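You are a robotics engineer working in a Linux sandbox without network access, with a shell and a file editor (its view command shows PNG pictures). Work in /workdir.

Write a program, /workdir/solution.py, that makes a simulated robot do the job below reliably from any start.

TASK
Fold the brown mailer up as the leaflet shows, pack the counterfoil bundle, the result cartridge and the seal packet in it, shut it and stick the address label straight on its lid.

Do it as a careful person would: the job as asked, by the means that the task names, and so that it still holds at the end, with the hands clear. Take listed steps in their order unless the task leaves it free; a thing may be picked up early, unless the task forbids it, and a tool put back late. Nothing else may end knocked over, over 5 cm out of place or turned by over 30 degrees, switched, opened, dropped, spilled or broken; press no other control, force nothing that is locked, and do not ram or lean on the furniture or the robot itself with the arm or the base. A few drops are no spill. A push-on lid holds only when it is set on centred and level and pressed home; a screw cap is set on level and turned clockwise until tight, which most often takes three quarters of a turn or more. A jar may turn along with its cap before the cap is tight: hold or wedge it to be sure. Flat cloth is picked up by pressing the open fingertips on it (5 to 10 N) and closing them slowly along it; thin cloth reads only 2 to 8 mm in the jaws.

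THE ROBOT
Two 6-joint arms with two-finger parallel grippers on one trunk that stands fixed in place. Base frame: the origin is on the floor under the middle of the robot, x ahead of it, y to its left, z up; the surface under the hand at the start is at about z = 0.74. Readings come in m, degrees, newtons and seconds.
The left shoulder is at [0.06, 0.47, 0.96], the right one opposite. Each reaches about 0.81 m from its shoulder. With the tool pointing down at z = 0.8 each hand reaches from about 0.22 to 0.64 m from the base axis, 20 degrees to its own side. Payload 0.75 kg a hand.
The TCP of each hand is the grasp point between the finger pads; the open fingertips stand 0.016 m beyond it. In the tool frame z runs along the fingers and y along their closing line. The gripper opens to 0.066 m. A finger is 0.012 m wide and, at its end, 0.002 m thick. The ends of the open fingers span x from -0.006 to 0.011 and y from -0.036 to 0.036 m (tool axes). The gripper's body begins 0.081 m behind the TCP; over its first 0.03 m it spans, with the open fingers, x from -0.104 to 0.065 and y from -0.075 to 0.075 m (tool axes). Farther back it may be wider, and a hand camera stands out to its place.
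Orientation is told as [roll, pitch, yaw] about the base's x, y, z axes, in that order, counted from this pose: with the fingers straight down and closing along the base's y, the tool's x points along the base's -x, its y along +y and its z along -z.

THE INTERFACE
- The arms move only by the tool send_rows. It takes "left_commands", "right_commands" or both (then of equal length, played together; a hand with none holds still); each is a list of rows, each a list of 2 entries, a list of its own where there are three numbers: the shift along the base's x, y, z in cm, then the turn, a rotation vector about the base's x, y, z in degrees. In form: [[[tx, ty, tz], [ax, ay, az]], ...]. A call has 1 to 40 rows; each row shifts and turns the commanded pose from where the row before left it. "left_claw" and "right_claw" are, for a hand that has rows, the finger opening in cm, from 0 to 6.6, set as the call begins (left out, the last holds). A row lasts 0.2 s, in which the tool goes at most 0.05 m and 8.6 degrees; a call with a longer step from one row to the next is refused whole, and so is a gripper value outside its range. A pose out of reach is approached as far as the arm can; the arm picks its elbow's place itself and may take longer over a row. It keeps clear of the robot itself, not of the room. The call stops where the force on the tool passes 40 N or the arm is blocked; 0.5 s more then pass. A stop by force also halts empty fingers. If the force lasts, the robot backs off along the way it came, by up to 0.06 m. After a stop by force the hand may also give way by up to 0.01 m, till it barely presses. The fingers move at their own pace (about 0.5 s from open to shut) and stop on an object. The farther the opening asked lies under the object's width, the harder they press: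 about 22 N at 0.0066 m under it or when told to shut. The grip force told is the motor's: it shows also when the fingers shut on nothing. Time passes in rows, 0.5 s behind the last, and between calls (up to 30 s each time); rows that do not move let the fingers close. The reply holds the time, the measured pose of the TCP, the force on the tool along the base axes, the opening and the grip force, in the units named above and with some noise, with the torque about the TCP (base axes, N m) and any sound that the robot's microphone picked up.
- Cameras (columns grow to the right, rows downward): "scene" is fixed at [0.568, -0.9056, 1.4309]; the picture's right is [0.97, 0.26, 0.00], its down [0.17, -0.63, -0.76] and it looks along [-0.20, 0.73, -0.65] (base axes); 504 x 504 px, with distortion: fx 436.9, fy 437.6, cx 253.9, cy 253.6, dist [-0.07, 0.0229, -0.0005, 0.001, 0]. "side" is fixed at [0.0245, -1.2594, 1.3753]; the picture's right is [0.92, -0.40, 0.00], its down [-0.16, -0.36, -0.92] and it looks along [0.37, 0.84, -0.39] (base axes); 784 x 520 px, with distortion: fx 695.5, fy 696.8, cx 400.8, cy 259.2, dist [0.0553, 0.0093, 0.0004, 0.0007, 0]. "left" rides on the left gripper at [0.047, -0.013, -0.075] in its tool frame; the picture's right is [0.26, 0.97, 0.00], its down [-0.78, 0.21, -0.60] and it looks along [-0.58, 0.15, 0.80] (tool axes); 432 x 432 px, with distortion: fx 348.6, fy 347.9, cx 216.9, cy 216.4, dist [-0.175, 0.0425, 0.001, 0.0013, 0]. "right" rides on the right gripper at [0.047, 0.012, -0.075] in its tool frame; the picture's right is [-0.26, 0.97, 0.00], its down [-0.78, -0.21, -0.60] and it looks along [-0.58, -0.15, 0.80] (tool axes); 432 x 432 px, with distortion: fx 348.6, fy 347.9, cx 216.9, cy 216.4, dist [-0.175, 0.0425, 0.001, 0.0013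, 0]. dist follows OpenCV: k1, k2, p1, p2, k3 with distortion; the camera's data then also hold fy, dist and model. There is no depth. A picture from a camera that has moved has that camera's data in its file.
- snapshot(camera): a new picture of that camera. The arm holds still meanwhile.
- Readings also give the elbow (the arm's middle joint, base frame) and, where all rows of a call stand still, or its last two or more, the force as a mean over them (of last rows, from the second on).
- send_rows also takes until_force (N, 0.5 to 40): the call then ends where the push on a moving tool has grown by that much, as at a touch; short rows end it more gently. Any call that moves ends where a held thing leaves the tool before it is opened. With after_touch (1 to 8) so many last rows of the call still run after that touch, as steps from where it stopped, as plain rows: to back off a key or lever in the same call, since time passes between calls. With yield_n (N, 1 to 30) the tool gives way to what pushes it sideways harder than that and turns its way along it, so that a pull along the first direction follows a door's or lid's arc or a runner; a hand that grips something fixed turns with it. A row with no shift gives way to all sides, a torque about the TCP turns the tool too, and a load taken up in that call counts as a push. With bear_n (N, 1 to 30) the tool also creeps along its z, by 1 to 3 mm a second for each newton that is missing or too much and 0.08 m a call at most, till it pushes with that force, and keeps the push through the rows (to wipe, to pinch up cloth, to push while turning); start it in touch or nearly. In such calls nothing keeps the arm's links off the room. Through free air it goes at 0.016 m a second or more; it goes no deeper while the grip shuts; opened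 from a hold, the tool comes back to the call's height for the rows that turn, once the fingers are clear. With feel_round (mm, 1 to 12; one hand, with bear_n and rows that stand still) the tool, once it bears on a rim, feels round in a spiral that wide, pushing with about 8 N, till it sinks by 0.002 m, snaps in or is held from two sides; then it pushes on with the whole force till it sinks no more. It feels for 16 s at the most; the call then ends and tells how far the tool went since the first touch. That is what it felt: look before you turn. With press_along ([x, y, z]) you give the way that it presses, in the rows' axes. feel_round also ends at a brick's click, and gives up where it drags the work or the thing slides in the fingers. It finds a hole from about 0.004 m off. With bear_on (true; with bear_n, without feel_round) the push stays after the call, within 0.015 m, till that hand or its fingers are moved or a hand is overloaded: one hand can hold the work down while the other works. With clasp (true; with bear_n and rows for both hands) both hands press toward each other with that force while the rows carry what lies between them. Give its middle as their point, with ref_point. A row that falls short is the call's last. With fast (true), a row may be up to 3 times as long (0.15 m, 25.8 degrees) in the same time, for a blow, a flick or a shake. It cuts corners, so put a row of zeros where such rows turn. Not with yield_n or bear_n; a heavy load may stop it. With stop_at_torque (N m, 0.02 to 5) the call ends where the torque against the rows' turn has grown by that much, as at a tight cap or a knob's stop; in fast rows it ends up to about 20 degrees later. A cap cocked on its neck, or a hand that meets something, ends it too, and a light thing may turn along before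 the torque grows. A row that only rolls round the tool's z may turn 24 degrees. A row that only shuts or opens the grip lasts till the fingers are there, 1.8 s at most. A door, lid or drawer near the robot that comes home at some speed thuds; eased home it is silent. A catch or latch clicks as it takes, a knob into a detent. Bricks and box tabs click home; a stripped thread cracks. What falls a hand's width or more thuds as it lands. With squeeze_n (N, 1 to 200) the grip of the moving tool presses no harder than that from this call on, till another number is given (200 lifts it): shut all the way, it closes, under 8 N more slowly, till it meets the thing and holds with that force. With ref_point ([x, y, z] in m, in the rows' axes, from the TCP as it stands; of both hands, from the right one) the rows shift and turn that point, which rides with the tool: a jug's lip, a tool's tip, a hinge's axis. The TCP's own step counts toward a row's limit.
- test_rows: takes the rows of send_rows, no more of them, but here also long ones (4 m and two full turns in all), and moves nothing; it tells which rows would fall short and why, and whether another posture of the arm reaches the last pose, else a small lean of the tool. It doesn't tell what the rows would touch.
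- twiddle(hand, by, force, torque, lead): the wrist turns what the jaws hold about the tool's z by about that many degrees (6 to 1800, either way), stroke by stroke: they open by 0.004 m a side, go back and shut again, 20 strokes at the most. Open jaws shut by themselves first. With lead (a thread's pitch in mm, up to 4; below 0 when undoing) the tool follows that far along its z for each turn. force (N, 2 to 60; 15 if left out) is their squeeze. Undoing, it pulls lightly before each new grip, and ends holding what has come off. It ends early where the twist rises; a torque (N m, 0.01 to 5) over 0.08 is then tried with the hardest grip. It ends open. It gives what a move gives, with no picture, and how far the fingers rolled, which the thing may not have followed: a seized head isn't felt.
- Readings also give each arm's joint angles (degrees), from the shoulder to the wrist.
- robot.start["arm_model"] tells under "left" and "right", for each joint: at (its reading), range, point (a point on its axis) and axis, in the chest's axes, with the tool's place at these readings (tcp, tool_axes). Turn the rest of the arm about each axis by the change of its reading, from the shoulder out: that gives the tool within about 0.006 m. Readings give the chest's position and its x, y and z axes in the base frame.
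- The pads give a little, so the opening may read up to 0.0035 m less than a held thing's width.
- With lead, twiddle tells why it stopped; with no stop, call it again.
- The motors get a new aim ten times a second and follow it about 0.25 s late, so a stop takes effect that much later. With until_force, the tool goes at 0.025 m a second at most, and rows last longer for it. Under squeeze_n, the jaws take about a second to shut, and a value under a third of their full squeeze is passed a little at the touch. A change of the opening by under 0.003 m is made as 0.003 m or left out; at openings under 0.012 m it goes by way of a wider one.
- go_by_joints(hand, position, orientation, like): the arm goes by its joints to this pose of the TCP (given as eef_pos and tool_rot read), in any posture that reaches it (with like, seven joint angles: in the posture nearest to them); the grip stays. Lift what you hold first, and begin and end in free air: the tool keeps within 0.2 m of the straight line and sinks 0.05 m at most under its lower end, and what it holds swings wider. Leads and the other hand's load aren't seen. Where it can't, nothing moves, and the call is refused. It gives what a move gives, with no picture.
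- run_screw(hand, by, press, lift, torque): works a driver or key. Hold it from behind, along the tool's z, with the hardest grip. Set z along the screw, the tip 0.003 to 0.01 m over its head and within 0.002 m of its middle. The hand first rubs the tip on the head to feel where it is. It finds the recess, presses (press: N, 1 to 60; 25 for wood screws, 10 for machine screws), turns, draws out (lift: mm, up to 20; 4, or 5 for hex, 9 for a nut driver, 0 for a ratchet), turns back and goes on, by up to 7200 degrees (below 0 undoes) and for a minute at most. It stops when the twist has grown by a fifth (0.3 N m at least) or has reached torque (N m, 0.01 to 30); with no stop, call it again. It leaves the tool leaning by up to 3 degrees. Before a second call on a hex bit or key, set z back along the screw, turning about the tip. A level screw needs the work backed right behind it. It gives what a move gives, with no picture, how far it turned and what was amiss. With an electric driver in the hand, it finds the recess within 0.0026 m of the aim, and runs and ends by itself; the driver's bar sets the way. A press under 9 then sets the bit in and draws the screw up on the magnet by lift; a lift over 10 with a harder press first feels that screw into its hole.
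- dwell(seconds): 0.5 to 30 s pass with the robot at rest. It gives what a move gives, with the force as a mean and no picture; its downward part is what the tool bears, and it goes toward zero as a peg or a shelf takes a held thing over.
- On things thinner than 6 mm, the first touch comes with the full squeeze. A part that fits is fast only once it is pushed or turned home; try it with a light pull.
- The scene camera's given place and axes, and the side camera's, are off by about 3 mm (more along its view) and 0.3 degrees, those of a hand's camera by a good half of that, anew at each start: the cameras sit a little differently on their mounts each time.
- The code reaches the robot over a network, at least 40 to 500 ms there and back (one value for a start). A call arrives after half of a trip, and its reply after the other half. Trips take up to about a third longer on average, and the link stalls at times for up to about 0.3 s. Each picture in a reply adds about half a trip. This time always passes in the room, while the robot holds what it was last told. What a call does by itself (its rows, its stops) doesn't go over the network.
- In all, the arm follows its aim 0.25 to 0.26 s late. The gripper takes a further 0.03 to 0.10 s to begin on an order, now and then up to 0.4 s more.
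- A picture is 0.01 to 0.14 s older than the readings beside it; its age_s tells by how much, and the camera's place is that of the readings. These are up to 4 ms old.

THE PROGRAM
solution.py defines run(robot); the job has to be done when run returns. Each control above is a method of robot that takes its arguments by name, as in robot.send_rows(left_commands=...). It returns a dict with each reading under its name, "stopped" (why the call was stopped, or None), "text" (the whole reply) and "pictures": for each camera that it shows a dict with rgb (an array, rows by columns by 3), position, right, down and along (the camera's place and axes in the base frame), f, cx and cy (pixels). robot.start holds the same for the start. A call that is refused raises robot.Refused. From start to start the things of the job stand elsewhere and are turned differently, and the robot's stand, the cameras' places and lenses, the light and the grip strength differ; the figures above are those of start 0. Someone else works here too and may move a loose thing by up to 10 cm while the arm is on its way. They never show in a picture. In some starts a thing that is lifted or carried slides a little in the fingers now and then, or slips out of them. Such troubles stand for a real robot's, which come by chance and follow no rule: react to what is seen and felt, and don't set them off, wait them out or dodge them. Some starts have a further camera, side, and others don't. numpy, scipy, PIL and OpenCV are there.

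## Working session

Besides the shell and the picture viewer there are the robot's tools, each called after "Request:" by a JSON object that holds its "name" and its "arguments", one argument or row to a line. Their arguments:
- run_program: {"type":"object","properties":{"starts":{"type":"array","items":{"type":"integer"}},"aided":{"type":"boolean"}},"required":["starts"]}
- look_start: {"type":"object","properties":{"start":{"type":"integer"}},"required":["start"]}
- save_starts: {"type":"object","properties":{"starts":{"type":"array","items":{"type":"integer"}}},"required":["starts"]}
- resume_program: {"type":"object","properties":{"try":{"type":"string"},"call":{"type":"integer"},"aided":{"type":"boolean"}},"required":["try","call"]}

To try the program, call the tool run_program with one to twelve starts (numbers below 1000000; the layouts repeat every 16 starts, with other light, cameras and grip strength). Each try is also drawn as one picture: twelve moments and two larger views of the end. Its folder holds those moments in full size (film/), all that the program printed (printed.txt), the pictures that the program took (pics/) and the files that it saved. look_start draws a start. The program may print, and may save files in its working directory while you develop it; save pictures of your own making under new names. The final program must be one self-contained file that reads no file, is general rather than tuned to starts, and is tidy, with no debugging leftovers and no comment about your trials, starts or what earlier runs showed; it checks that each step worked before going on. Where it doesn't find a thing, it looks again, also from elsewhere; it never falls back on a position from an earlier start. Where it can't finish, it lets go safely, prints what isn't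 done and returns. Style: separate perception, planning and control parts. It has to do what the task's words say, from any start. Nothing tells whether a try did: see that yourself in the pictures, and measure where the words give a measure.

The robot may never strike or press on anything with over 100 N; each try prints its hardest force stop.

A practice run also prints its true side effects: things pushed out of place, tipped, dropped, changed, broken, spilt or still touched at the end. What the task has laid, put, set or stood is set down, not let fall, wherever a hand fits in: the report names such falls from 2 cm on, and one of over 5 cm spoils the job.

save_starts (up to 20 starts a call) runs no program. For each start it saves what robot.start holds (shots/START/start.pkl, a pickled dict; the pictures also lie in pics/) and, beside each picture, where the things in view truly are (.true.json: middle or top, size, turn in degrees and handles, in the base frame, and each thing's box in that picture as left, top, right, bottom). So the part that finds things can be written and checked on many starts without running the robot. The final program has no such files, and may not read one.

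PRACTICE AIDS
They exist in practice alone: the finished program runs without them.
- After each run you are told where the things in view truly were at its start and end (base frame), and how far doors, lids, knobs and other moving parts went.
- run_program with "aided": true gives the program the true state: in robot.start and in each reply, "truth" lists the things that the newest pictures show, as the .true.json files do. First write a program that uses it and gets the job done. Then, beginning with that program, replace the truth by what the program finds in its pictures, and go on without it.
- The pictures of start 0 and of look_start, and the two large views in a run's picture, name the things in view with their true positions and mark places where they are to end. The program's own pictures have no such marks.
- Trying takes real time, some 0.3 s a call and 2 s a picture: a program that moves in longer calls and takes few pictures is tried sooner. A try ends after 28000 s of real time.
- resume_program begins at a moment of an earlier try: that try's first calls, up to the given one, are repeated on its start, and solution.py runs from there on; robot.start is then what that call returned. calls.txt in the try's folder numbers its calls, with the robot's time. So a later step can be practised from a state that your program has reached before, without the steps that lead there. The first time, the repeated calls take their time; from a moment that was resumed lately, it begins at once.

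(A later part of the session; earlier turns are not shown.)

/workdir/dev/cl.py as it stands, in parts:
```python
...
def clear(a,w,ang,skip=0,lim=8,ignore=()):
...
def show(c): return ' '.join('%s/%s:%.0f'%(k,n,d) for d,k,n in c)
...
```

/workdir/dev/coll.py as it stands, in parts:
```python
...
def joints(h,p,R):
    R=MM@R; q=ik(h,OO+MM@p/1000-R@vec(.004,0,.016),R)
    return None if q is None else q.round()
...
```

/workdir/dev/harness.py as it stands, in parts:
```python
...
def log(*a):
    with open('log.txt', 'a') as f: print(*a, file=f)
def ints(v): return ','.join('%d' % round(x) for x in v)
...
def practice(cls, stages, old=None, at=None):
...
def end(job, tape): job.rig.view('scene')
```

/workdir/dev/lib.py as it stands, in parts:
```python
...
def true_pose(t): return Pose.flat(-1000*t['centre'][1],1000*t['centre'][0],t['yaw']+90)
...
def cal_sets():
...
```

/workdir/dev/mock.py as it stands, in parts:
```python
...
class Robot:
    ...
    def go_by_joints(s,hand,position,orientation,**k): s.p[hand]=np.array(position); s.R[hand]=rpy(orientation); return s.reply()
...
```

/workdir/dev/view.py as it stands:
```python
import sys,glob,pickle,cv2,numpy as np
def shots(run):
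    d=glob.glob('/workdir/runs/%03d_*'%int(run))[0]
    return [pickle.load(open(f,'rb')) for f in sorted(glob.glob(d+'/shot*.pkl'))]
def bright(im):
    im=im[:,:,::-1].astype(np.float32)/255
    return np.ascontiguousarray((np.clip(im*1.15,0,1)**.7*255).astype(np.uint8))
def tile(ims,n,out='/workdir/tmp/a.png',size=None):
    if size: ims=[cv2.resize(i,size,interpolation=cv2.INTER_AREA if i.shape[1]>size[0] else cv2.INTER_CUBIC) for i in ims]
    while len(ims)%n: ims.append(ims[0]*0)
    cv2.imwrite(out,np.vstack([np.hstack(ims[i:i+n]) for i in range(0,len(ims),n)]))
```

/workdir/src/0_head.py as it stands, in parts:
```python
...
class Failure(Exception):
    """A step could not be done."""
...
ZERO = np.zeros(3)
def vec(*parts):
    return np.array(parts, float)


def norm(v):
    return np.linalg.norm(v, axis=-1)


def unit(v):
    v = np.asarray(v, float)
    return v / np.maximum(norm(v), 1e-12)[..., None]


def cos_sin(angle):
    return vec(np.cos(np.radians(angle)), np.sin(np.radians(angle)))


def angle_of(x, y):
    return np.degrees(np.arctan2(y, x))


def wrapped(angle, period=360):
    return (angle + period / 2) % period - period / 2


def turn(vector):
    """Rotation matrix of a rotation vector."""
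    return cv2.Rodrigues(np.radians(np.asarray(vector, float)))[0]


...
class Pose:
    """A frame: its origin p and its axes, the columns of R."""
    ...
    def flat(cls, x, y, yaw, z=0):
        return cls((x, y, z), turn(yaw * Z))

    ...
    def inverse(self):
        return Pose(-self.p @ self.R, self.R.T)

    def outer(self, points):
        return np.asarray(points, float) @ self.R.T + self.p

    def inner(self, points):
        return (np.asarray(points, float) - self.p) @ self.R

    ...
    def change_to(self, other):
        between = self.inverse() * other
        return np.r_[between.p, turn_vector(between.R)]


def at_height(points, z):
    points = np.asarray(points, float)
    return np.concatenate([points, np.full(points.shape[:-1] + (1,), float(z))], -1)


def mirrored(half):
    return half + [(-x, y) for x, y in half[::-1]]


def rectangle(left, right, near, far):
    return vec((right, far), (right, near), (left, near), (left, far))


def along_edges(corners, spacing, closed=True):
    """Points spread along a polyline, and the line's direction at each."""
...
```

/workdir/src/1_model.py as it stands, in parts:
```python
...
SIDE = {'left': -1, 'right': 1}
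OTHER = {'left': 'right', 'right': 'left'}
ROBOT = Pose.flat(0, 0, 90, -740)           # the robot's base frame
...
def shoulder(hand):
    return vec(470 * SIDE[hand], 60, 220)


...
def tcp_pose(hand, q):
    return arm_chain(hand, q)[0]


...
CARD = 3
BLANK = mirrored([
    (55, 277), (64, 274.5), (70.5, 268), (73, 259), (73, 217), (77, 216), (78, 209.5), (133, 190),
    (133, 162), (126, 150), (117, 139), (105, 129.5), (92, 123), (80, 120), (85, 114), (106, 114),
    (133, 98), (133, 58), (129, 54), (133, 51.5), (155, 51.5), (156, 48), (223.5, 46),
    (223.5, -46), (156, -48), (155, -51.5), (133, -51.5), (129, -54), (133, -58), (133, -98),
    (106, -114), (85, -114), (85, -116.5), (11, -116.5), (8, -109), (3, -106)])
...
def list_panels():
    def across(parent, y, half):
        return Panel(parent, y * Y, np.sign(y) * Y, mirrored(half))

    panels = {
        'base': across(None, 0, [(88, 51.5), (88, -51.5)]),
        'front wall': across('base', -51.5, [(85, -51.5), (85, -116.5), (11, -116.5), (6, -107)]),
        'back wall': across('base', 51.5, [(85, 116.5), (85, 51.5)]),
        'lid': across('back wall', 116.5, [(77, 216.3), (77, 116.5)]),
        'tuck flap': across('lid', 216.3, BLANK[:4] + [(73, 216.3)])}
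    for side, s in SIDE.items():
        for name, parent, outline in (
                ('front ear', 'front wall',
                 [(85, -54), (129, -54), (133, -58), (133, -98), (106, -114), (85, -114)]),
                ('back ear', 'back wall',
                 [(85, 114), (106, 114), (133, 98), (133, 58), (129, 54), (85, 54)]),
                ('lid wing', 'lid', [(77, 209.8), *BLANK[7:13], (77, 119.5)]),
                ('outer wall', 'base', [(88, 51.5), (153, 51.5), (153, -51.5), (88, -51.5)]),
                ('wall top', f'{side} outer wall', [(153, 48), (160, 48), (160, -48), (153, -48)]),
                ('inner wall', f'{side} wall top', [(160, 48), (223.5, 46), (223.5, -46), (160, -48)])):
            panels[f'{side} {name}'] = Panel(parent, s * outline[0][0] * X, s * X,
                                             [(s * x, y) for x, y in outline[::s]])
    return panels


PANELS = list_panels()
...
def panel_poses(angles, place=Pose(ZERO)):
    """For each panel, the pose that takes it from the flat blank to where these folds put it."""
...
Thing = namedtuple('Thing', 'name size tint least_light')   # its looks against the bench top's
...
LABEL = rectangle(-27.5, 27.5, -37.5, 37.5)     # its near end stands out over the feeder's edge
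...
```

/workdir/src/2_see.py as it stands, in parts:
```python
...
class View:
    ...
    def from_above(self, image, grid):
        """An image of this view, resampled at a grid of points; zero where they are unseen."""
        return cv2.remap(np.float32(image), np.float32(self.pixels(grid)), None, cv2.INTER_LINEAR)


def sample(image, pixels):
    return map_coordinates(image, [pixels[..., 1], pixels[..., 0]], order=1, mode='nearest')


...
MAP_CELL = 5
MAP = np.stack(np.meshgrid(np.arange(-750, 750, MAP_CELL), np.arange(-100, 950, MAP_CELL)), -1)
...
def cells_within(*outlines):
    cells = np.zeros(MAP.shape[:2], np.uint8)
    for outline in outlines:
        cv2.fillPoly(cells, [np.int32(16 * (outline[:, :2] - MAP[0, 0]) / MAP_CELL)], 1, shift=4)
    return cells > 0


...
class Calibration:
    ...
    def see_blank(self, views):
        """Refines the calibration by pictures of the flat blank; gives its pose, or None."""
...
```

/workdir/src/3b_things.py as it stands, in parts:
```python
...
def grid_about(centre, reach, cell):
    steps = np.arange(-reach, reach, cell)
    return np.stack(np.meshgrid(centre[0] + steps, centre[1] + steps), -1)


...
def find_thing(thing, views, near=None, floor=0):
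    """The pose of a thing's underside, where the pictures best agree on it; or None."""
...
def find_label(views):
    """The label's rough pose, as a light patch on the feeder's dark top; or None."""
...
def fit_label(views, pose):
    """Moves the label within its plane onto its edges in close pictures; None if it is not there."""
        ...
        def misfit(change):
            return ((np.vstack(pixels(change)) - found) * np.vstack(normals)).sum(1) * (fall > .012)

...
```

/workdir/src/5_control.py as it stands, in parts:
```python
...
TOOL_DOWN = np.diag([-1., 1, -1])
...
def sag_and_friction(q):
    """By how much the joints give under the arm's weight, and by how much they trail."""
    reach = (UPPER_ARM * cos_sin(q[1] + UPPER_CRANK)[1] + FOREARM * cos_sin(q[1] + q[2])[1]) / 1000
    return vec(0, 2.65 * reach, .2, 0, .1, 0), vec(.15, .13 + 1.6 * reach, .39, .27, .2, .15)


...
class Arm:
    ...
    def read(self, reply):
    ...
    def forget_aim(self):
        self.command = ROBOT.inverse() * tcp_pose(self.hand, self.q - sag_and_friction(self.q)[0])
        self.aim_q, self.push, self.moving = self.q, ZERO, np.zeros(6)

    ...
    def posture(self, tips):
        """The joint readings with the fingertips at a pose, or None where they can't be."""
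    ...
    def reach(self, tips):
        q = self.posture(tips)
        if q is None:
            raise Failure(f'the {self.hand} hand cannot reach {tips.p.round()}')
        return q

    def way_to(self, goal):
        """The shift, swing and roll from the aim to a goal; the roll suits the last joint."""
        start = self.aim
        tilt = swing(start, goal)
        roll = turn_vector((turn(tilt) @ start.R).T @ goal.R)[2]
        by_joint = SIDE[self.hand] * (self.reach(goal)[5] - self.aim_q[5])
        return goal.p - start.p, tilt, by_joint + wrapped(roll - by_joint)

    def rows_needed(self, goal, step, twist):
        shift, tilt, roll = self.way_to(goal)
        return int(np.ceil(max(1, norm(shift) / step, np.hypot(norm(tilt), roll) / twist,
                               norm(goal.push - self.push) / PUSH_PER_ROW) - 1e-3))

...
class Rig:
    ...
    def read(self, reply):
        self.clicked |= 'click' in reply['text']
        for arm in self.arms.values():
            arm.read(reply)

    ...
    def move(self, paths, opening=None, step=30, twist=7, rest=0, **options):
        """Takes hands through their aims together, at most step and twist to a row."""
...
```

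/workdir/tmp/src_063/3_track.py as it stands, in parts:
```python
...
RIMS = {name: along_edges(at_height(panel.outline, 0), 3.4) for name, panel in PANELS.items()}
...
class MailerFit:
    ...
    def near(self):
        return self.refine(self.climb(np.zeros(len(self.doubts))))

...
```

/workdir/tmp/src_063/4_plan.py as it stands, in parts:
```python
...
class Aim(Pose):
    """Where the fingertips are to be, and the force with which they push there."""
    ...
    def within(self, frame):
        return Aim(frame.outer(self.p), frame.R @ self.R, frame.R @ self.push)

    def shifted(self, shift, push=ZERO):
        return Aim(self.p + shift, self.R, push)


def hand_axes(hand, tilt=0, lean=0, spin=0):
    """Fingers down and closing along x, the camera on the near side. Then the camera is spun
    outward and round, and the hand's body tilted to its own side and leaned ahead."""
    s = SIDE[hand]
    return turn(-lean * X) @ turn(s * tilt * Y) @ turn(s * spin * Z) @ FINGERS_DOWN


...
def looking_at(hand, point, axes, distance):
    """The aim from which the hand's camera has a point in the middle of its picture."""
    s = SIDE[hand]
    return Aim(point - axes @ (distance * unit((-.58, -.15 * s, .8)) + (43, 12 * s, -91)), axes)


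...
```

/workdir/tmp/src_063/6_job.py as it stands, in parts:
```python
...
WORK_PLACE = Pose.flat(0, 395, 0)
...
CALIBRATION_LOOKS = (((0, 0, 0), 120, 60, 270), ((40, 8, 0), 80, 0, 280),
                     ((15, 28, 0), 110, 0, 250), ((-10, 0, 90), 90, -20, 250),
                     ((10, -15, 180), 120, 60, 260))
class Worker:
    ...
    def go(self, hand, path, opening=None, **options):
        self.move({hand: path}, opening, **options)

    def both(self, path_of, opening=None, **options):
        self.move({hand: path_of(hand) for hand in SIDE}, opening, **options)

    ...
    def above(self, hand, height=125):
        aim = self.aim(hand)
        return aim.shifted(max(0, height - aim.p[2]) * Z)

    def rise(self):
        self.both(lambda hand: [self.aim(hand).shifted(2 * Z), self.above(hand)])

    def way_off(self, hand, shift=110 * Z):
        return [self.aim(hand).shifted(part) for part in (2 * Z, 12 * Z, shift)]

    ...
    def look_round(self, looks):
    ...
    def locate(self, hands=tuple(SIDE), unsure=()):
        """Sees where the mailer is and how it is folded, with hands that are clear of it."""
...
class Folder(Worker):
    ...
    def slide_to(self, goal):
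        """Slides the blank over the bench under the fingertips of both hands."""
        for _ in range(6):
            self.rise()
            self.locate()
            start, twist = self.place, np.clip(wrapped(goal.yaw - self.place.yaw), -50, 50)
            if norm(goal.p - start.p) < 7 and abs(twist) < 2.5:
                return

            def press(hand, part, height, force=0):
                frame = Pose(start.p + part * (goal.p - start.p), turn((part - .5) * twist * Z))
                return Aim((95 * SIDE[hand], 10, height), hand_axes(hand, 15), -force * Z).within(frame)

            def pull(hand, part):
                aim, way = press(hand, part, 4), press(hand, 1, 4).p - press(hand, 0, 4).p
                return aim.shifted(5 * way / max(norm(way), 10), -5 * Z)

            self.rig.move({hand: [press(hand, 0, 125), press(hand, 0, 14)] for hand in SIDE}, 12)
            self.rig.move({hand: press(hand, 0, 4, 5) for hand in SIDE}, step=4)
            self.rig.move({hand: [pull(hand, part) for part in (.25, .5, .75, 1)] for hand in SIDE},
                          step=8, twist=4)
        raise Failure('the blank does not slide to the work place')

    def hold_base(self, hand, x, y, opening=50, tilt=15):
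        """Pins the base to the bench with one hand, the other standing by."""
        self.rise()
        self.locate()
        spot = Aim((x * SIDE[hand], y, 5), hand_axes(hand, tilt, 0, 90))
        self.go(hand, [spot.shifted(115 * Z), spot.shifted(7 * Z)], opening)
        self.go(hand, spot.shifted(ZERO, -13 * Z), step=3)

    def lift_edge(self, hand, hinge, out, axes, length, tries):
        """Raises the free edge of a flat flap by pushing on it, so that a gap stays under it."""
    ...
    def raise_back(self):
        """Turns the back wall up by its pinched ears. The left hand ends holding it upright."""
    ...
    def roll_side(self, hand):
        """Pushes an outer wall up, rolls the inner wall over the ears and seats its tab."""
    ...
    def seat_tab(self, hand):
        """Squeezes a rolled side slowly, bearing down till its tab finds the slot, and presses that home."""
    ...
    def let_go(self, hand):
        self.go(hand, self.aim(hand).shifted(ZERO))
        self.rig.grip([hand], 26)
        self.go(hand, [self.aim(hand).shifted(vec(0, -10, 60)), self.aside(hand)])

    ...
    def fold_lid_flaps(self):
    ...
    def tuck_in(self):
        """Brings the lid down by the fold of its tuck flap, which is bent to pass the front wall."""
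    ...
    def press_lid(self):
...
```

```bash
cd /workdir && ./ed 0 <<'E'
from collections import namedtuple
=====
from collections import namedtuple
from copy import copy
from itertools import product
E
./ed 1 <<'E'
FULL_OPENING = 66
=====
FULL_OPENING = 66
HAND_BLOCKS = vec(((-19, -75, -111), (16, 75, -78)), ((38, -25, -103), (63, 25, -79)),
                  ((-114, -25, -154), (21, 25, -108)), ((-39, -35, -246), (31, 35, -151)))
PLATFORM = at_height(np.mgrid[-600:601:15, 82:173:15].reshape(2, -1).T, 75)     # the arms' table
#####
CARTRIDGE = Thing('result cartridge', (68, 44, 17), (-.25, .52), .1)
.....
THINGS = (CARTRIDGE, PACKET, BUNDLE)
=====
CARTRIDGE = Thing('result cartridge', (44, 68, 17), (-.25, .52), .1)
PACKET = Thing('seal packet', (36, 75, 16), (-.42, -.2), .1)
BUNDLE = Thing('counterfoil bundle', (45, 85, 16), (.1, .17), .3)
THINGS = (CARTRIDGE, PACKET, BUNDLE)
#####
FEEDER, FEEDER_HEIGHT = rectangle(-60, 60, -14, 104), 75
=====
FEEDER, FEEDER_HEIGHT = rectangle(-60, 60, -14, 104), 75


def footprint(thing, margin=0):
    x, y = vec(*thing.size[:2]) / 2 + margin
    return at_height(rectangle(-x, x, -y, y), 0)
E
./ed 3b <<'E'
def sight_thing(thing, view, grid, floor):
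.....
    seen = view.from_above(coloured, at_height(grid, floor + height)) > .5
=====
def colour_mask(thing, view):
    tint = view.tint / norm(thing.tint)
    share = tint @ unit(thing.tint)
    coloured = ((share > .5) & (share < 2.5) & (share > .85 * norm(tint))
                & (view.light > thing.least_light * np.percentile(view.light, 80)))
    return cv2.morphologyEx(np.uint8(coloured), cv2.MORPH_OPEN, np.ones((2, 2)))


def sight_thing(thing, view, grid, floor):
    """The patches of a thing's colour and size in a picture: the pose of each, and its misfit."""
    width, length, height = thing.size
    cell = grid[0, 1, 0] - grid[0, 0, 0]
    seen = view.from_above(colour_mask(thing, view), at_height(grid, floor + height)) > .5
#####
            found.append((Pose.flat(*corners.mean(0), angle_of(*along), floor),
=====
            found.append((Pose.flat(*corners.mean(0), angle_of(*across), floor),
#####
def mean_under(image, outline, yaw):
=====
def slide_in_grip(thing, view, pose):
    """By how much a held thing lies ahead of where it should, seen by its end; None if unsure."""
    _, length, height = thing.size
    grid = np.stack(np.meshgrid(np.arange(-8, 9), np.arange(-25, 25, .5) - length / 2), -1)
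    seen = view.from_above(colour_mask(thing, view), pose.outer(at_height(grid, height))).mean(1) > .5
    return seen.argmax() / 2 - 25 if seen.any() and not seen[0] else None


def mean_under(image, outline, yaw):
#####
def bare_bench(views, blank):
.....
    return bare
=====
def bare_bench(views, covered):
    """The cells of the map that are seen to be bench top, or that only loose things cover."""
    bare = np.zeros_like(covered)
    for view in views:
        plain = gaussian_gradient_magnitude(np.log(view.light), 1) < .022
        plain &= view.lit & (norm(cv2.blur(view.tint, (3, 3))) < .12)
        count, patches = cv2.connectedComponents(cv2.erode(np.uint8(plain), np.ones((3, 3))))
        pixels = view.pixels(at_height(MAP, 0))
        seen = map_coordinates(patches, [pixels[..., 1], pixels[..., 0]], order=0) * ~covered
        beside = np.bincount(seen[maximum_filter(covered, 13)], minlength=count) > 40
        bare |= (seen > 0) & beside[seen] & (MAP[..., 1] > PLATFORM[:, 1].max())
    bare = cv2.morphologyEx(np.uint8(bare), cv2.MORPH_OPEN, np.ones((3, 3))) > 0
    if not bare.any():
        raise Failure('the bench top is not to be seen')
    bare |= covered & cells_within(cv2.convexHull(np.float32(MAP[bare]))[:, 0])
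    return cv2.morphologyEx(np.uint8(bare), cv2.MORPH_CLOSE, np.ones((7, 7))) > 0
E
cat > src/4b_bench.py <<'E'
# --------------------------------------------------------------------------------------------
# Planning: where on the bench to fold, and where to put things that are in the way
# --------------------------------------------------------------------------------------------

FINGER_ROOM = vec(*mirrored([(80, 285), (145, 200), (145, 115), (172, 105), (175, 62), (235, 58),
                             (265, 40), (265, -25), (235, -58), (175, -62), (170, -110), (90, -145)]))
HAND_ROOM = vec(*mirrored([(80, 280), (140, 195), (145, 115), (235, 105), (240, 50), (330, 45),
                           (330, -35), (235, -60), (140, -120)]))
SCOOP_SPOTS = vec(*mirrored([(143, 74), (236, 10), (60, -51)]))
FRONT_SPOTS = vec(*mirrored([(45, -128)]))
SLOTS = {CARTRIDGE: Pose((-22, 2, CARD)), PACKET: Pose((27, 2, CARD)),
         BUNDLE: Pose((0, 2, CARD + CARTRIDGE.size[2]))}


def laid(points, places):
    """The points of a plane shape, laid at each of the places (x, y, yaw)."""
    x, y, yaw = np.moveaxis(np.asarray(places, float)[..., None, :], -1, 0)
    (c, n), (u, v) = cos_sin(yaw), np.asarray(points).T[:2]
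    return np.stack([x + c * u - n * v, y + n * u + c * v], -1)


def rim_of(outline):
    return np.vstack([outline, along_edges(outline, 15)[0]])


def depth_in(cells):
    """How far each cell of the map lies inside a region; negative outside it."""
    return MAP_CELL * (distance_transform_edt(cells) - distance_transform_edt(~cells))


def lack(depth, points, margin):
    """The cost of points that lie less deep in a region than they should."""
    return np.maximum(0, margin - sample(depth, (points - MAP[0, 0]) / MAP_CELL).min(-1))**2 / 16


def hand_clearance(aim, points):
    local = aim.inner(points)[:, None]
    return norm(np.maximum(0, np.maximum(HAND_BLOCKS[:, 0] - local, local - HAND_BLOCKS[:, 1]))).min()


class BenchPlan:
    """The place at which the front wall is raised, the blank's route to it, and the place for
    the rest of the work."""

    def __init__(self, bare, label, blank):
        feeder, sheet = (label.outer(at_height(outline, 0)) for outline in (FEEDER, LABEL))
        standing = cells_within(feeder) | (~bare & (np.cumsum(bare, 0) > 0))
        self.on_bench, self.free = depth_in(bare), depth_in(~standing)
        self.off_feeder = depth_in(~cells_within(feeder, sheet))
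        self.front_place = self.best_place(403, 372, FRONT_SPOTS, BLANK)
        self.work_place = self.best_place(375, 320, SCOOP_SPOTS, HAND_ROOM)
        way = self.best_way(vec(*blank.p[:2], blank.yaw), self.front_place.p)
        self.route = [Pose.flat(*stop) for stop in way]
        passed = np.linspace(np.vstack([(*blank.p[:2], blank.yaw), way[:-1]]), way, 12).reshape(-1, 3)
        self.aside = depth_in(~cells_within(*laid(BLANK, passed), *laid(
            FINGER_ROOM, np.linspace(self.front_place.p, self.work_place.p, 4))))

    def best_place(self, wanted, nearest, spots, room):
        places = np.mgrid[-85:86:5, nearest:wanted + 25:4, 0:1].reshape(3, -1).T
        cost = (norm((places - wanted * Y) / (50, 30, 1))**2 + lack(self.on_bench, laid(spots, places), 6)
                + lack(self.free, laid(rim_of(BLANK), places), 8)
                + lack(self.off_feeder, laid(rim_of(room), places), 14))
        return Pose.flat(*places[cost.argmin()])

    def best_way(self, start, goal):
        """The stops (x, y, yaw) of a slide on which the blank meets nothing that stands."""
        vias = np.mgrid[-120:121:20, 300:441:20, 0:1.1:.25].reshape(3, -1).T * (1, 1, start[2])
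        vias = np.vstack([goal, vias])
        passed = np.vstack([np.linspace(start, vias, 11)[1:], np.linspace(vias, goal, 11)[1:]])
        margin = min(12, *sample(self.free, (laid(rim_of(BLANK), [start, goal]) - MAP[0, 0]) / MAP_CELL).min(1))
        cost = (lack(self.free, laid(rim_of(BLANK), passed), margin).max(0)
                + lack(self.on_bench, laid([(-95, 0), (95, 0)], vias * (1, 1, 0)), 30)
                + (norm(vias - start) + norm(vias - goal)) / 100 + .5 * (vias != goal).any(1))
        ends = [start, vias[cost.argmin()], goal][:3 if cost.argmin() else 2]
        return np.vstack([np.linspace(a, b, 2 + int(abs(b[2] - a[2]) / 48))[1:] for a, b in zip(ends, ends[1:])])

    def in_the_way(self, thing, pose):
        return lack(self.aside, pose.outer(rim_of(footprint(thing)))[:, :2], 6) > 0

    def parking_spots(self, thing, poses):
        """Spots for a thing beside the work, the best first."""
        spots = np.mgrid[-500:501:10, 230:681:10, 0:180:15].reshape(3, -1).T
        spots = spots[sample(self.aside, (spots[:, :2] - MAP[0, 0]) / MAP_CELL) > 20]
        others = [pose.outer(footprint(other, 8)) for other, pose in poses.items() if other != thing]
        rims = laid(rim_of(footprint(thing)), spots)
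        cost = (lack(self.aside, rims, 18) + 2 * lack(self.on_bench, rims, 14) + lack(self.free, rims, 50) / 20
                + lack(depth_in(~cells_within(*others)), rims, 24) + lack(self.off_feeder, rims, 100) / 10
                + norm(spots[:, :2] - poses[thing].p[:2]) / 100
                + abs(wrapped(spots[:, 2] - poses[thing].yaw, 180)) / 200)
        return [Pose.flat(*spot) for spot in spots[np.argsort(cost)[:np.count_nonzero(cost < 12)]]]


E
./ed 5 <<'E'
    def rows_to(self, goal, count):
.....
                for t in np.arange(1, count + 1) / count]
=====
    def aims_to(self, goal, count):
        start = self.aim
        shift, tilt, roll = self.way_to(goal)
        return [Aim(start.p + t * shift, turn(t * tilt) @ start.R @ turn(t * roll * Z),
                    start.push + t * (goal.push - start.push)) for t in np.arange(1, count + 1) / count]

    def trouble(self, path, obstacles=PLATFORM):
        """How near a path comes to the joints' limits and to obstacles; infinite if it can't be."""
        if any(self.posture(aim) is None for aim in path):
            return np.inf
        arm, worst = copy(self), 0
        arm.aim_q = self.posture(path[0])
        for goal in path:
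            for aim in arm.aims_to(goal, arm.rows_needed(goal, 30, 10)):
                q, gap = arm.posture(aim), hand_clearance(aim, obstacles)
                if q is None or q[4] < 9 or gap < 3:
                    return np.inf
                excess = vec(40 - q[2], 25 - q[4], q[4] - 105, abs(q[3]) - 150, abs(q[5]) - 150, 20 - gap)
                arm.aim_q, worst = q, max(worst, norm(np.maximum(excess, 0) / 15)**2)
        return worst
#####
                    rows[hand] += self.arms[hand].rows_to(goal, count)
=====
                    rows[hand] += map(self.arms[hand].row, self.arms[hand].aims_to(goal, count))
E
cat > src/7_pack.py <<'E'


Carry = namedtuple('Carry', 'hand grip start goal')     # the grip is an aim in the thing's frame


class Packer(Worker):
    """Carries the three things out of the way, and into the box."""

    def approach(self, grip, height):
        """The aim over a grip from which the hand's camera sees the whole thing."""
        return grip.shifted(height * (Z + .5 * unit(grip.R[:, 0] * (1, 1, 0))))

    def round_the_lid(self, hand, start, height, axes):
        """The aims that lead from a point on the bench to the side of the open box."""
        if not self.locked:
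            return []
        s, (x, y, _) = SIDE[hand], self.place.inner(start.p)
        path = [Aim(self.place.outer((s * max(s * x, 270), y - 30, height)), start.R)] if y > 40 else []
        return path + [Aim(self.place.outer((250 * s, -15, height)), axes)]

    def carry_path(self, carry):
        hand, take, put = carry.hand, carry.grip.within(carry.start), carry.grip.within(carry.goal)
        if carry.goal.p[2] == 0:
            return [take.shifted(28 * Z), put.shifted(28 * Z)]
        return ([take.shifted(28 * Z)] + self.round_the_lid(hand, take, 32, put.R)
                + [Aim(self.place.outer((185 * SIDE[hand], -10, 32)), put.R)])

    def plan_carry(self, start, goal, obstacles):
        """The easiest grip that serves at both ends of a carry, or None."""
        into_box, carries = goal.p[2] > 0, []
        leans, goals = ((-15, -19), [goal]) if into_box else ((0, -15, 15, -30, 30), [goal, goal * HALF_TURN])
        for hand, start, goal, lean in product(SIDE, [start, start * HALF_TURN], goals, leans):
            carry = Carry(hand, Aim(4 * Z, hand_axes(hand, 0, lean, 180)), start, goal)
            take = carry.grip.within(start)
            path = [self.approach(take, 75), take] + self.carry_path(carry)
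            carries.append((self.rig.arms[hand].trouble(path, obstacles) + (lean / 30)**2, carry))
        cost, carry = min(carries, key=lambda pair: pair[0])
        return carry if cost < np.inf else None

    def reach_for(self, thing, carry):
        """Comes down on a thing, watching it. Gives the carry, or None if it lies elsewhere."""
        hand, grip = carry.hand, carry.grip
        over = self.approach(grip.within(carry.start), 75)
        self.stand_by(OTHER[hand])
        if norm(self.rig.arms[hand].aim.p - over.p) > 130:
            way = self.round_the_lid(hand, over, 100, self.place.R @ grip.R)[::-1]
            self.travel(hand, [self.above(hand, 90).within(self.place)] + way)
        for height in (75, 30):
            self.travel(hand, [self.approach(grip.within(carry.start), height)], FULL_OPENING)
            seen = self.things[thing] = find_thing(thing, [self.rig.view(hand)], carry.start.p)
            if seen and abs(wrapped(seen.yaw - carry.start.yaw)) > 90:
                seen *= HALF_TURN
            if not seen or norm(carry.start.change_to(seen)) > 20:
                return None
            carry = carry._replace(start=seen)
        return carry

    def take(self, thing, carry):
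        hand, take = carry.hand, carry.grip.within(carry.start)
        self.rig.move({hand: [take.shifted(20 * Z), take]}, min(FULL_OPENING, thing.size[0] + 22), step=8)
        self.rig.grip([hand], 0, rest=3, squeeze_n=GENTLE_GRIP)
        return abs(self.rig.arms[hand].opening - thing.size[0]) < 7

    def put_down(self, thing, carry):
        hand, put = carry.hand, carry.grip.within(carry.goal)
        self.rig.move({hand: self.carry_path(carry)}, step=18, twist=6, rest=1)
        held = self.rig.arms[hand].tips * carry.grip.inverse()
        put = put.shifted(-(slide_in_grip(thing, self.rig.view(hand), held) or 0) * carry.goal.R[:, 1])
        if carry.goal.p[2] > 0:
            over = put.shifted((82 - put.p[2]) * Z)
            self.rig.move({hand: [over.shifted(self.place.R @ (130 * SIDE[hand] - SLOTS[thing].p[0], 0, 0)),
                                  over, over, put.shifted(12 * Z)]}, step=16)
        self.rig.move({hand: put.shifted(-Z)}, step=5, rest=1)
        self.things[thing] = carry.goal

    def release(self, thing, hand):
        arm = self.rig.arms[hand]
        self.rig.grip([hand], min(FULL_OPENING, max(thing.size[0], arm.opening) + 7), squeeze_n=200)
        self.rig.move({hand: [arm.aim.shifted(20 * Z), arm.aim.shifted((max(85 - arm.aim.p[2], 25)) * Z)]}, step=12)

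    def carry(self, thing, carry):
        """Moves a thing as planned; False if it was not found there or not caught."""
        carry = self.reach_for(thing, carry)
        if not carry:
            return False
        caught = self.take(thing, carry)
        if caught:
            self.things[thing] = None
            self.put_down(thing, carry)
        self.release(thing, carry.hand)
        return caught

    def search(self, thing):
        """Where a thing was last seen or, if it is lost, where it shows now."""
        views = []
        for (x, y), spin, hand in product(((300, 400), (230, 540), (400, 520), (330, 290), (130, 470)), (60,), SIDE):
            look = looking_at(hand, vec(SIDE[hand] * x, y, 0), hand_axes(hand, 0, 0, spin), 330)
            if not self.things[thing] and self.rig.arms[hand].trouble([look], self.obstacles()) < 2:
                self.stand_by(OTHER[hand])
                self.travel(hand, [self.above(hand, 170).within(self.place), look], FULL_OPENING)
                views.append(self.rig.view(hand))
                self.things[thing] = find_thing(thing, views)
        self.things[thing] = self.things[thing] or find_thing(thing, [self.rig.view('scene')])
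        if not self.things[thing]:
            raise Failure(f'the {thing.name} is not to be found')
        return self.things[thing]

    def park(self, thing):
        """Sets a thing down beside the work, where it can be taken for packing."""
        pose, slot = self.search(thing), self.plan.work_place * SLOTS[thing]
        lying = {other: pose for other, pose in self.things.items() if pose}
        open_box = mailer_rims({'back wall': 90}, self.plan.work_place)
        for spot in self.plan.parking_spots(thing, lying)[:600]:
            if (norm(pose.change_to(spot)) > 20 and self.plan_carry(spot, slot, open_box)
                    and (carry := self.plan_carry(pose, spot, self.obstacles()))):
                return self.carry(thing, carry)
        raise Failure(f'there is no room for the {thing.name}')

    def lies_in_box(self, thing):
        self.stand_by('left')
        self.go('right', [self.aside('right'), looking_at('right', vec(5, 5, 20), hand_axes('right', 0, -30, 180), 205)],
                FULL_OPENING, rest=1)
        view = self.rig.view('right')
        self.go('right', self.aside('right'))
        inside = self.place.outer(at_height(grid_about((0, 0), 78, 1)[30:-30], 25))
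        return view.from_above(colour_mask(thing, view), inside).sum() > 300

    def pack(self, thing):
        if not self.things[thing] and self.lies_in_box(thing):
            return True
        self.locate()
        carry = self.plan_carry(self.search(thing), self.place * SLOTS[thing], self.obstacles())
        if not carry:
            self.park(thing)
        elif self.carry(thing, carry):
            self.things[thing] = None
            return self.lies_in_box(thing)
        return False
E
cat > src/8_label.py <<'E'


class Labeller(Worker):
    """Takes the label off its feeder and sticks it on the shut lid."""

    def see_label(self, guess):
        """The label's pose on the feeder, from two close looks; None if it is not there."""
        views = []
        for angles in ((0, 15, 10), (0, -20, 30), (-15, 0, 90), (0, -25, 170), (20, -20, 20), (0, 0, 60)):
            look = looking_at('right', guess.p, hand_axes('right', *angles), 230)
            if len(views) < 2 and self.rig.arms['right'].trouble([look]) < 1:
                self.travel('right', [look], FULL_OPENING)
                views.append(self.rig.view('right'))
        return fit_label(views, guess) if views else None

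    def pinch(self, y, z, pitch):
        return Aim((0, y, z), hand_axes('right', 0, pitch - 90, 90))

    def peel_label(self):
        """Pinches the label's free end and lifts it off; gives its pose from the fingertips, or None."""
        self.label = self.see_label(self.label) or self.search_label([])

        def way(pitch):
            c, n = cos_sin(pitch)
            return [self.pinch(y, z, pitch).within(self.label) for y, z in (
                (PINCH - 50 * c, 50 * n + 35), (PINCH - 34 * c, 34 * n - 2), (PINCH, 0),
                (-29, 6), (-33, 16), (-40, 32), (-50, 55), (-50, 80))]

        pitch = min(range(25, 61, 5), key=lambda pitch: self.rig.arms['right'].trouble(way(pitch)) + pitch / 12)
        self.travel('right', [way(pitch)[0].shifted(40 * Z)] + way(pitch)[:2], 26)
        self.rig.move({'right': way(pitch)[2]}, step=6, rest=1)
        self.rig.grip(['right'], 0, rest=2)
        self.rig.move({'right': way(pitch)[3:]}, step=4)

    def lay_label(self):
        """Lays the pinched label on the lid, as the left camera sees it; False if none is held."""
        def holding(z):
            return self.pinch(PINCH, z, 18).within(spot)

        def presser(z, force=0):
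            return Aim((0, 20, z), hand_axes('left', 25, 10, 0), -force * Z).within(LABEL_SPOT)

        spot = LABEL_SPOT
        self.locate(['left'])
        self.go('left', looking_at('left', spot.p + 12 * Z, hand_axes('left', 20, 0, 90), 260))
        self.travel('right', [holding(85).within(self.place)])
        self.go('right', holding(40), step=12, rest=2)
        hanging = self.rig.arms['right'].tips * self.pinch(PINCH, 0, -5).inverse()
        seen = fit_label([self.rig.view('left')], hanging)
        if not seen:
            return False
        spot = LABEL_SPOT * (seen.inverse() * hanging)
        self.go('right', [holding(38), holding(7)], step=4)
        self.go('left', [presser(85).shifted(-100 * X), presser(45), presser(7)], 6)
        self.go('left', presser(0, 7), step=3, rest=2)
        self.go('right', holding(10), 8, rest=1)
        self.go('right', [holding(z).shifted(-back * spot.R[:, 1]) for back, z in ((7, 11), (17, 13), (35, 17))], step=3)
        self.go('right', holding(75).shifted(vec(150, -45, 0)))
        self.go('left', self.way_off('left', 20 * Z))
        return True

    def press_label(self):
        for opening in (14, 42):
            for y in (28, 10, -10, -28):
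                spot = Aim((0, y, 0), hand_axes('left', 0, 0, 0)).within(LABEL_SPOT)
                self.go('left', spot.shifted(10 * Z), opening)
                self.go('left', [spot.shifted(3 * Z), spot.shifted(ZERO, -9 * Z)], step=4, rest=3)
                self.go('left', spot.shifted(10 * Z))

    def label_on_lid(self):
        """The label's pose in the mailer's frame, or None if it does not lie flat on the lid."""
        self.go('left', [self.above('left'), looking_at('left', LABEL_SPOT.p, hand_axes('left', 15, 20, 0), 220)],
                FULL_OPENING, rest=1)
        seen = fit_label([self.rig.view('left')], self.place * LABEL_SPOT)
        return seen and self.place.inverse() * seen

    def search_label(self, views):
        """The label's pose on its feeder, by these pictures or by more."""
        for x, y, spin in ((380, 450, 0), (330, 300, 60), (300, 550, 30), (450, 380, -20), (350, 430, 90)):
            look = looking_at('right', vec(x, y, 40), hand_axes('right', 0, 10, spin), 380)
            if (guess := views and find_label(views)) and (label := self.see_label(guess)):
                return label
            if self.rig.arms['right'].trouble([look]) < np.inf:
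                self.travel('right', [look], FULL_OPENING)
                views = views[-2:] + [self.rig.view('right')]
        raise Failure('the address label is not to be found')

    def stick_label(self):
        self.peel_label()
        return self.lay_label()

    def smooth_label(self):
        self.press_label()
        seen = self.label_on_lid()
        if seen and abs(seen.yaw) > 8:
            raise Failure(f'the label is stuck {abs(seen.yaw):.0f} degrees askew')
        return seen
E
python3 - <<'E'
import re
p='/workdir/src/4b_bench.py'; s=open(p).read()
s=s.replace("""         BUNDLE: Pose((0, 2, CARD + CARTRIDGE.size[2]))}
""","""         BUNDLE: Pose((0, 2, CARD + CARTRIDGE.size[2]))}
LABEL_SPOT = Pose((22, 2, 67))
""").replace('''def hand_clearance(''','''def mailer_rims(angles, place):
    poses = panel_poses(angles, place)
    return np.vstack([poses[name].outer(points[::3]) for name, (points, _) in RIMS.items()])


def hand_clearance(''')
open(p,'w').write(s)
E
./ed 6 <<'E'
SURVEY_LOOKS = (((0, 12, 0), 330, 20, 400), ((10, 10, 0), 90, 30, 400))
=====
HALF_TURN = Pose.flat(0, 0, 180)
GENTLE_GRIP = 12
PINCH = -28             # where along the label it is pinched
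SURVEY_LOOKS = (((0, 12, 0), 330, 20, 400), ((0, 5, 35), 260, 150, 400), ((10, 10, 0), 90, 30, 400))
#####
        self.place, self.angles, self.locked = WORK_PLACE, dict.fromkeys(PANELS, 0), set()
=====
        self.place, self.angles, self.locked = WORK_PLACE, dict.fromkeys(PANELS, 0), set()
        self.things, self.label, self.plan = dict.fromkeys(THINGS), None, None
#####
    def aim(self, hand):
=====
    def travel(self, hand, path, opening=None):
        """Moves through free air, in the bench frame; by the joints where no straight way leads."""
        arm = self.rig.arms[hand]
        for goal in path:
            if arm.trouble([arm.aim, goal]) == np.inf:
                self.rig.anchor(hand, goal)
            self.rig.move({hand: goal}, opening, rest=int(goal is path[-1]))

    def obstacles(self):
        feeder = self.label.outer(at_height(np.vstack([rim_of(FEEDER), LABEL]), 0))
        return np.vstack([PLATFORM, feeder, mailer_rims(self.angles, self.place)])

    def aim(self, hand):
#####
    def lookout(self, hand, spin=90):
.....
        return looking_at(hand, vec(75 * SIDE[hand], 10, 60), hand_axes(hand, 28, 0, spin), 300)
=====
    def lookout(self, hand, spin=90):
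        if self.angles['back wall'] > 30:
            return looking_at(hand, vec(75 * SIDE[hand], 10, 60), hand_axes(hand, 28, 0, spin), 300)
        look = looking_at(hand, vec(125 * SIDE[hand], 40, 0), hand_axes(hand, 8, 0, spin), 290)
        inward = np.clip(self.place.p[0], -60, 60) - self.place.p[0]
        return look.shifted(inward * X).within(Pose(ZERO, self.place.R.T))

    def stand_by(self, hand):
        if norm(self.aim(hand).change_to(self.lookout(hand))) > 25:
            self.travel(hand, [aim.within(self.place) for aim in (self.above(hand), self.lookout(hand))])

    def aside(self, hand):
        return Aim((170 * SIDE[hand], -30, 130), hand_axes(hand, 10, -3, 170))
#####
    def aside(self, hand):
        return Aim((170 * SIDE[hand], -30, 130), hand_axes(hand, 10, -3, 170))

    def hold_wall(self, hand, y, z=48):
=====
    def hold_wall(self, hand, y, z=48):
#####
    def slide_to(self, goal):
.....
            self.rig.move({hand: [press(hand, 0, 125), press(hand, 0, 14)] for hand in SIDE}, 12)
=====
    def slide_to(self, goal, tolerance=7):
        """Slides the blank over the bench under the fingertips of both hands."""
        def press(hand, part, height, force=0):
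            frame = Pose(start.p + part * (goal.p - start.p), turn((part - .5) * twist * Z))
            far = max(norm((end.p + 95 * SIDE[hand] * X - shoulder(hand))[:2]) for end in (start, goal))
            axes = hand_axes(hand, np.interp(far, (570, 660), (15, 36)))
            return Aim((95 * SIDE[hand], 10, height), axes, -force * Z).within(frame)

        def pull(hand, part):
            aim, way = press(hand, part, 4), press(hand, 1, 4).p - press(hand, 0, 4).p
            return aim.shifted(5 * way / max(norm(way), 10), -5 * Z)

        for _ in range(6):
            self.rise()
            self.locate()
            start, twist = self.place, np.clip(wrapped(goal.yaw - self.place.yaw), -50, 50)
            if norm(goal.p - start.p) < tolerance and abs(twist) < tolerance / 3:
                return
            self.rig.move({hand: [press(hand, 0, 125), press(hand, 0, 14)] for hand in SIDE}, 12)
E
./ed 5 <<'E'
    def anchor(self, hand):
.....
        arm.command = Pose(1000 * position, axes)
=====
    def anchor(self, hand, goal=None):
        """Gives a free arm a known command where it stands, or takes it to a goal by its joints."""
        arm = self.arms[hand]
        q = arm.reach(goal) if goal else arm.q
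        command = ROBOT.inverse() * tcp_pose(hand, q - sag_and_friction(q)[0])
        position = np.round(command.p / 1000, 4)
        angles = Rotation.from_matrix(command.R @ TOOL_DOWN).as_euler('xyz', True).round(1)
        self.read(self.robot.go_by_joints(hand=hand, position=position.tolist(), orientation=angles.tolist(),
                                          like=np.insert(q, 2, 0).round(1).tolist()))
        arm.forget_aim()
        axes = Rotation.from_euler('xyz', angles, degrees=True).as_matrix() @ TOOL_DOWN
        arm.aim_q, arm.command = q, Pose(1000 * position, axes)
E
cat > src/9_run.py <<'E'


class Job(Folder, Packer, Labeller):
    """The steps in their order, each tried again till it is seen to have worked."""

    def insist(self, step, *arguments, tries=3):
        for _ in range(tries):
            try:
                if step(*arguments):
                    return
            except Stopped:
                self.withdraw()
        raise Failure(f'"{step.__name__.replace("_", " ")}" did not work in {tries} tries')

    def withdraw(self):
        """Lets go with both hands and lifts them clear."""
        for hand, arm in self.rig.arms.items():
            self.go(hand, self.aim(hand).shifted(ZERO), min(FULL_OPENING, arm.opening + 14), squeeze_n=200)
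        for hand in SIDE:
            aim = self.aim(hand)
            if aim.p[2] < 135:
                self.go(hand, aim.shifted(-(90 if aim.R[2, 2] > -.4 else 20) * aim.R[:, 2]), step=15)
            self.go(hand, self.above(hand), step=15)
            self.rig.anchor(hand)

    def survey(self):
        """Calibrates the arms on the flat blank, finds everything and plans the bench."""
        self.place = WORK_PLACE
        views = self.look_round(SURVEY_LOOKS + CALIBRATION_LOOKS) + [self.rig.view('scene')]
        blank = self.rig.calibration.see_blank(views)
        if not blank:
            return False
        self.place = blank
        self.things = {thing: find_thing(thing, views) for thing in THINGS}
        self.both(self.lookout)
        self.label = self.search_label(views[1:4:2] + views[-1:])
        covered = cells_within(blank.outer(at_height(BLANK, 0)),
                               *(self.search(thing).outer(footprint(thing, 12)) for thing in THINGS))
        self.plan = BenchPlan(bare_bench(views, covered), self.label, blank)
        return True

    def recalibrate(self):
        self.rig.calibration.see_blank(self.look_round(CALIBRATION_LOOKS))

    def make_room(self):
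        for hand in SIDE:
            self.rig.anchor(hand)
        self.insist(self.survey)
        for thing in sorted(THINGS, key=lambda thing: -abs(self.things[thing].p[0])):
            if self.plan.in_the_way(thing, self.things[thing]):
                self.insist(self.park, thing, tries=6)

    def set_out(self):
        for stop in self.plan.route[:-1]:
            self.slide_to(stop, 20)
        self.slide_to(self.plan.front_place)
        self.recalibrate()

    def fold_front(self):
        self.insist(self.raise_front)
        self.slide_to(self.plan.work_place)

    def fold_ears(self):
        for hand in SIDE:
            self.insist(self.fold_back_ear, hand)
        for hand in reversed(SIDE):
            self.insist(self.fold_front_ear, hand)
            self.insist(self.loosen_side, hand)

    def fold_back(self):
        self.raise_back()

    def fold_right(self):
        self.roll_side('right')
        if not self.seat_tab('right'):
            raise Failure('no click')

    def fold_left(self):
        self.go('right', self.aside('right'))
        self.locate(['right'])
        self.go('right', self.aside('right'))
        self.hold_wall('right', 20)
        self.let_go('left')
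        self.locate(['left'])
        self.roll_side('left')
        if not self.seat_tab('left'):
            raise Failure('no click')
        self.go('left', self.aside('left'))
        self.let_go('right')

    def pack_things(self):
        for thing in THINGS:
            self.insist(self.pack, thing, tries=7)

    def shut(self):
        self.tuck_in()
        self.press_lid()

    def address(self):
        self.insist(self.stick_label)
        self.insist(self.smooth_label, tries=2)

    def flaps(self):
        self.locate()
        self.fold_lid_flaps()


def run(robot):
    job = Job(robot)
    for step in (job.make_room, job.set_out, job.fold_front, job.fold_ears, job.fold_back, job.fold_right,
                 job.fold_left, job.pack_things, job.flaps, job.shut, job.address):
        try:
            step()
        except (Failure, robot.Refused) as trouble:
            print('Not done:', step.__name__, trouble)
            return
E
./ed 6 <<'E'
        self.go(hand, [near(44, -38, 60).shifted(90 * Z), near(44, -38, 60)], 60)
=====
        self.hold_base(OTHER[hand], 30, 45)
        self.go(hand, [near(44, -38, 60).shifted(90 * Z), near(44, -38, 60)], 60)
#####
        self.lift_edge(hand, hinge, SIDE[hand] * X, hand_axes(hand, 16), 48, [(12, 33)])
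=====
        beside_ear = self.angles[f'{OTHER[hand]} back ear'] > 0
        self.hold_base(OTHER[hand], 70, *((4, 42) if beside_ear else (20, 50)))
        self.lift_edge(hand, hinge, SIDE[hand] * X, hand_axes(hand, 16), 48, [(12, 33)])
#####
        self.lift_edge(hand, 138.5 * out + 10 * Y, out, hand_axes(hand, 16), 85, [(12, 38)])
=====
        if not self.aim(OTHER[hand]).push.any():
            self.hold_base(OTHER[hand], 30, 45)
        self.lift_edge(hand, 138.5 * out + 10 * Y, out, hand_axes(hand, 16), 85, [(12, 38)])
E
cat > dev/x4.py <<'E'
def stage(name):
    def f(job,tape): getattr(job,name)()
    f.__name__=name; return f
def P3(P): return P and ints((*P.p[:2],P.yaw))
_survey=Job.survey
def survey(job):
    r=_survey(job); tape=job.rig.robot
    if tape.truth: tape.shift=Pose(job.place.p-true_pose(tape.truth['brown mailer']).p)
    log('shift',tape.shift.p.round(1),[len(s) for s in job.rig.calibration.sightings],'blank',P3(job.place),'things',[P3(p) for p in job.things.values()],'label',P3(job.label),'route',job.plan and [P3(p) for p in job.plan.route+[job.plan.work_place]]); return r
Job.survey=survey
def noted(name,show):
    f=globals()[name]
    def g(*a,**k): r=f(*a,**k); log('   ..',name,show(r,*a)); return r
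    globals()[name]=g
noted('find_thing',lambda r,th,*a:(th.name[:6],P3(r))); noted('slide_in_grip',lambda r,*a:r)
noted('fit_label',lambda r,v,p:r and (p.inverse()*r).p[:2].round(1).tolist()+[round((p.inverse()*r).yaw,1)])
JOB,STAGES=Job,[stage(n) for n in 'make_room set_out fold_front fold_ears fold_back fold_right fold_left pack_things flaps shut address'.split()]+[end]; run=practice(JOB,STAGES)
E
./build x4 && cat > tmp/t.py <<'E'
exec(open('/workdir/dev/lib.py').read())
ims=[]
class R: start=pickle.load(open('/workdir/shots/3/start.pkl','rb'))
for n,(V,B,T) in cal_sets().items():
    V=V[:15]; S=Pose(B.p-true_pose(T['brown mailer']).p); t0=time.time()
    j=Job(R); j.place=B; j.things={th:S*true_pose(T[th.name])*Pose.flat(0,0,90) for th in THINGS}; j.label=S*true_pose(T['address label'])*Pose(75*Z)
    cov=cells_within(B.outer(at_height(BLANK,0)),*(p.outer(footprint(t,12)) for t,p in j.things.items()))
    F=bare_bench(V,cov); j.plan=P=BenchPlan(F,j.label,B); t1=time.time()
    im=np.zeros(F.shape+(3,),np.uint8); im[F]=200; im[P.free<0]=(0,0,120); im[(P.aside<0)&F]=(160,200,220); im=cv2.resize(im,None,fx=2,fy=2)
    def draw(Q,o,c): cv2.polylines(im,[np.int32((Q.outer(at_height(np.array(o)[:,:2],0))[:,:2]-MAP[0,0])/2.5)],True,c,1)
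    for Q in [B]+P.route+[P.work_place]: draw(Q,BLANK,(0,80,160))
    o=[]
    def carry(th,c): j.things[th]=c.goal; draw(c.goal,footprint(th),(0,160,0)); o.append((th.name[:4],c.hand,c.goal.p[:2])); return True
    j.carry=carry
    for th in sorted(THINGS,key=lambda t:-abs(j.things[t].p[0])):
        draw(j.things[th],footprint(th),(255,0,0))
        if P.in_the_way(th,j.things[th]): j.park(th)
    box=mailer_rims({'back wall':90},P.work_place); j.place=P.work_place; j.locked={1}
    print(n,[(*q.p[:2].astype(int).tolist(),round(q.yaw)) for q in P.route+[P.work_place]],o,[bool(j.plan_carry(j.things[t],P.work_place*SLOTS[t],box)) for t in THINGS],'%.1f %.1f'%(t1-t0,time.time()-t1))
    ims.append(im[::-1][50:340,60:540])
tile(ims,3)
E
python3 tmp/t.py
```

```text
Traceback (most recent call last):
  File "/workdir/tmp/t.py", line 17, in <module>
    if P.in_the_way(th,j.things[th]): j.park(th)
                                      ~~~~~~^^^^
  File "<string>", line 1698, in park
Failure: there is no room for the result cartridge
```

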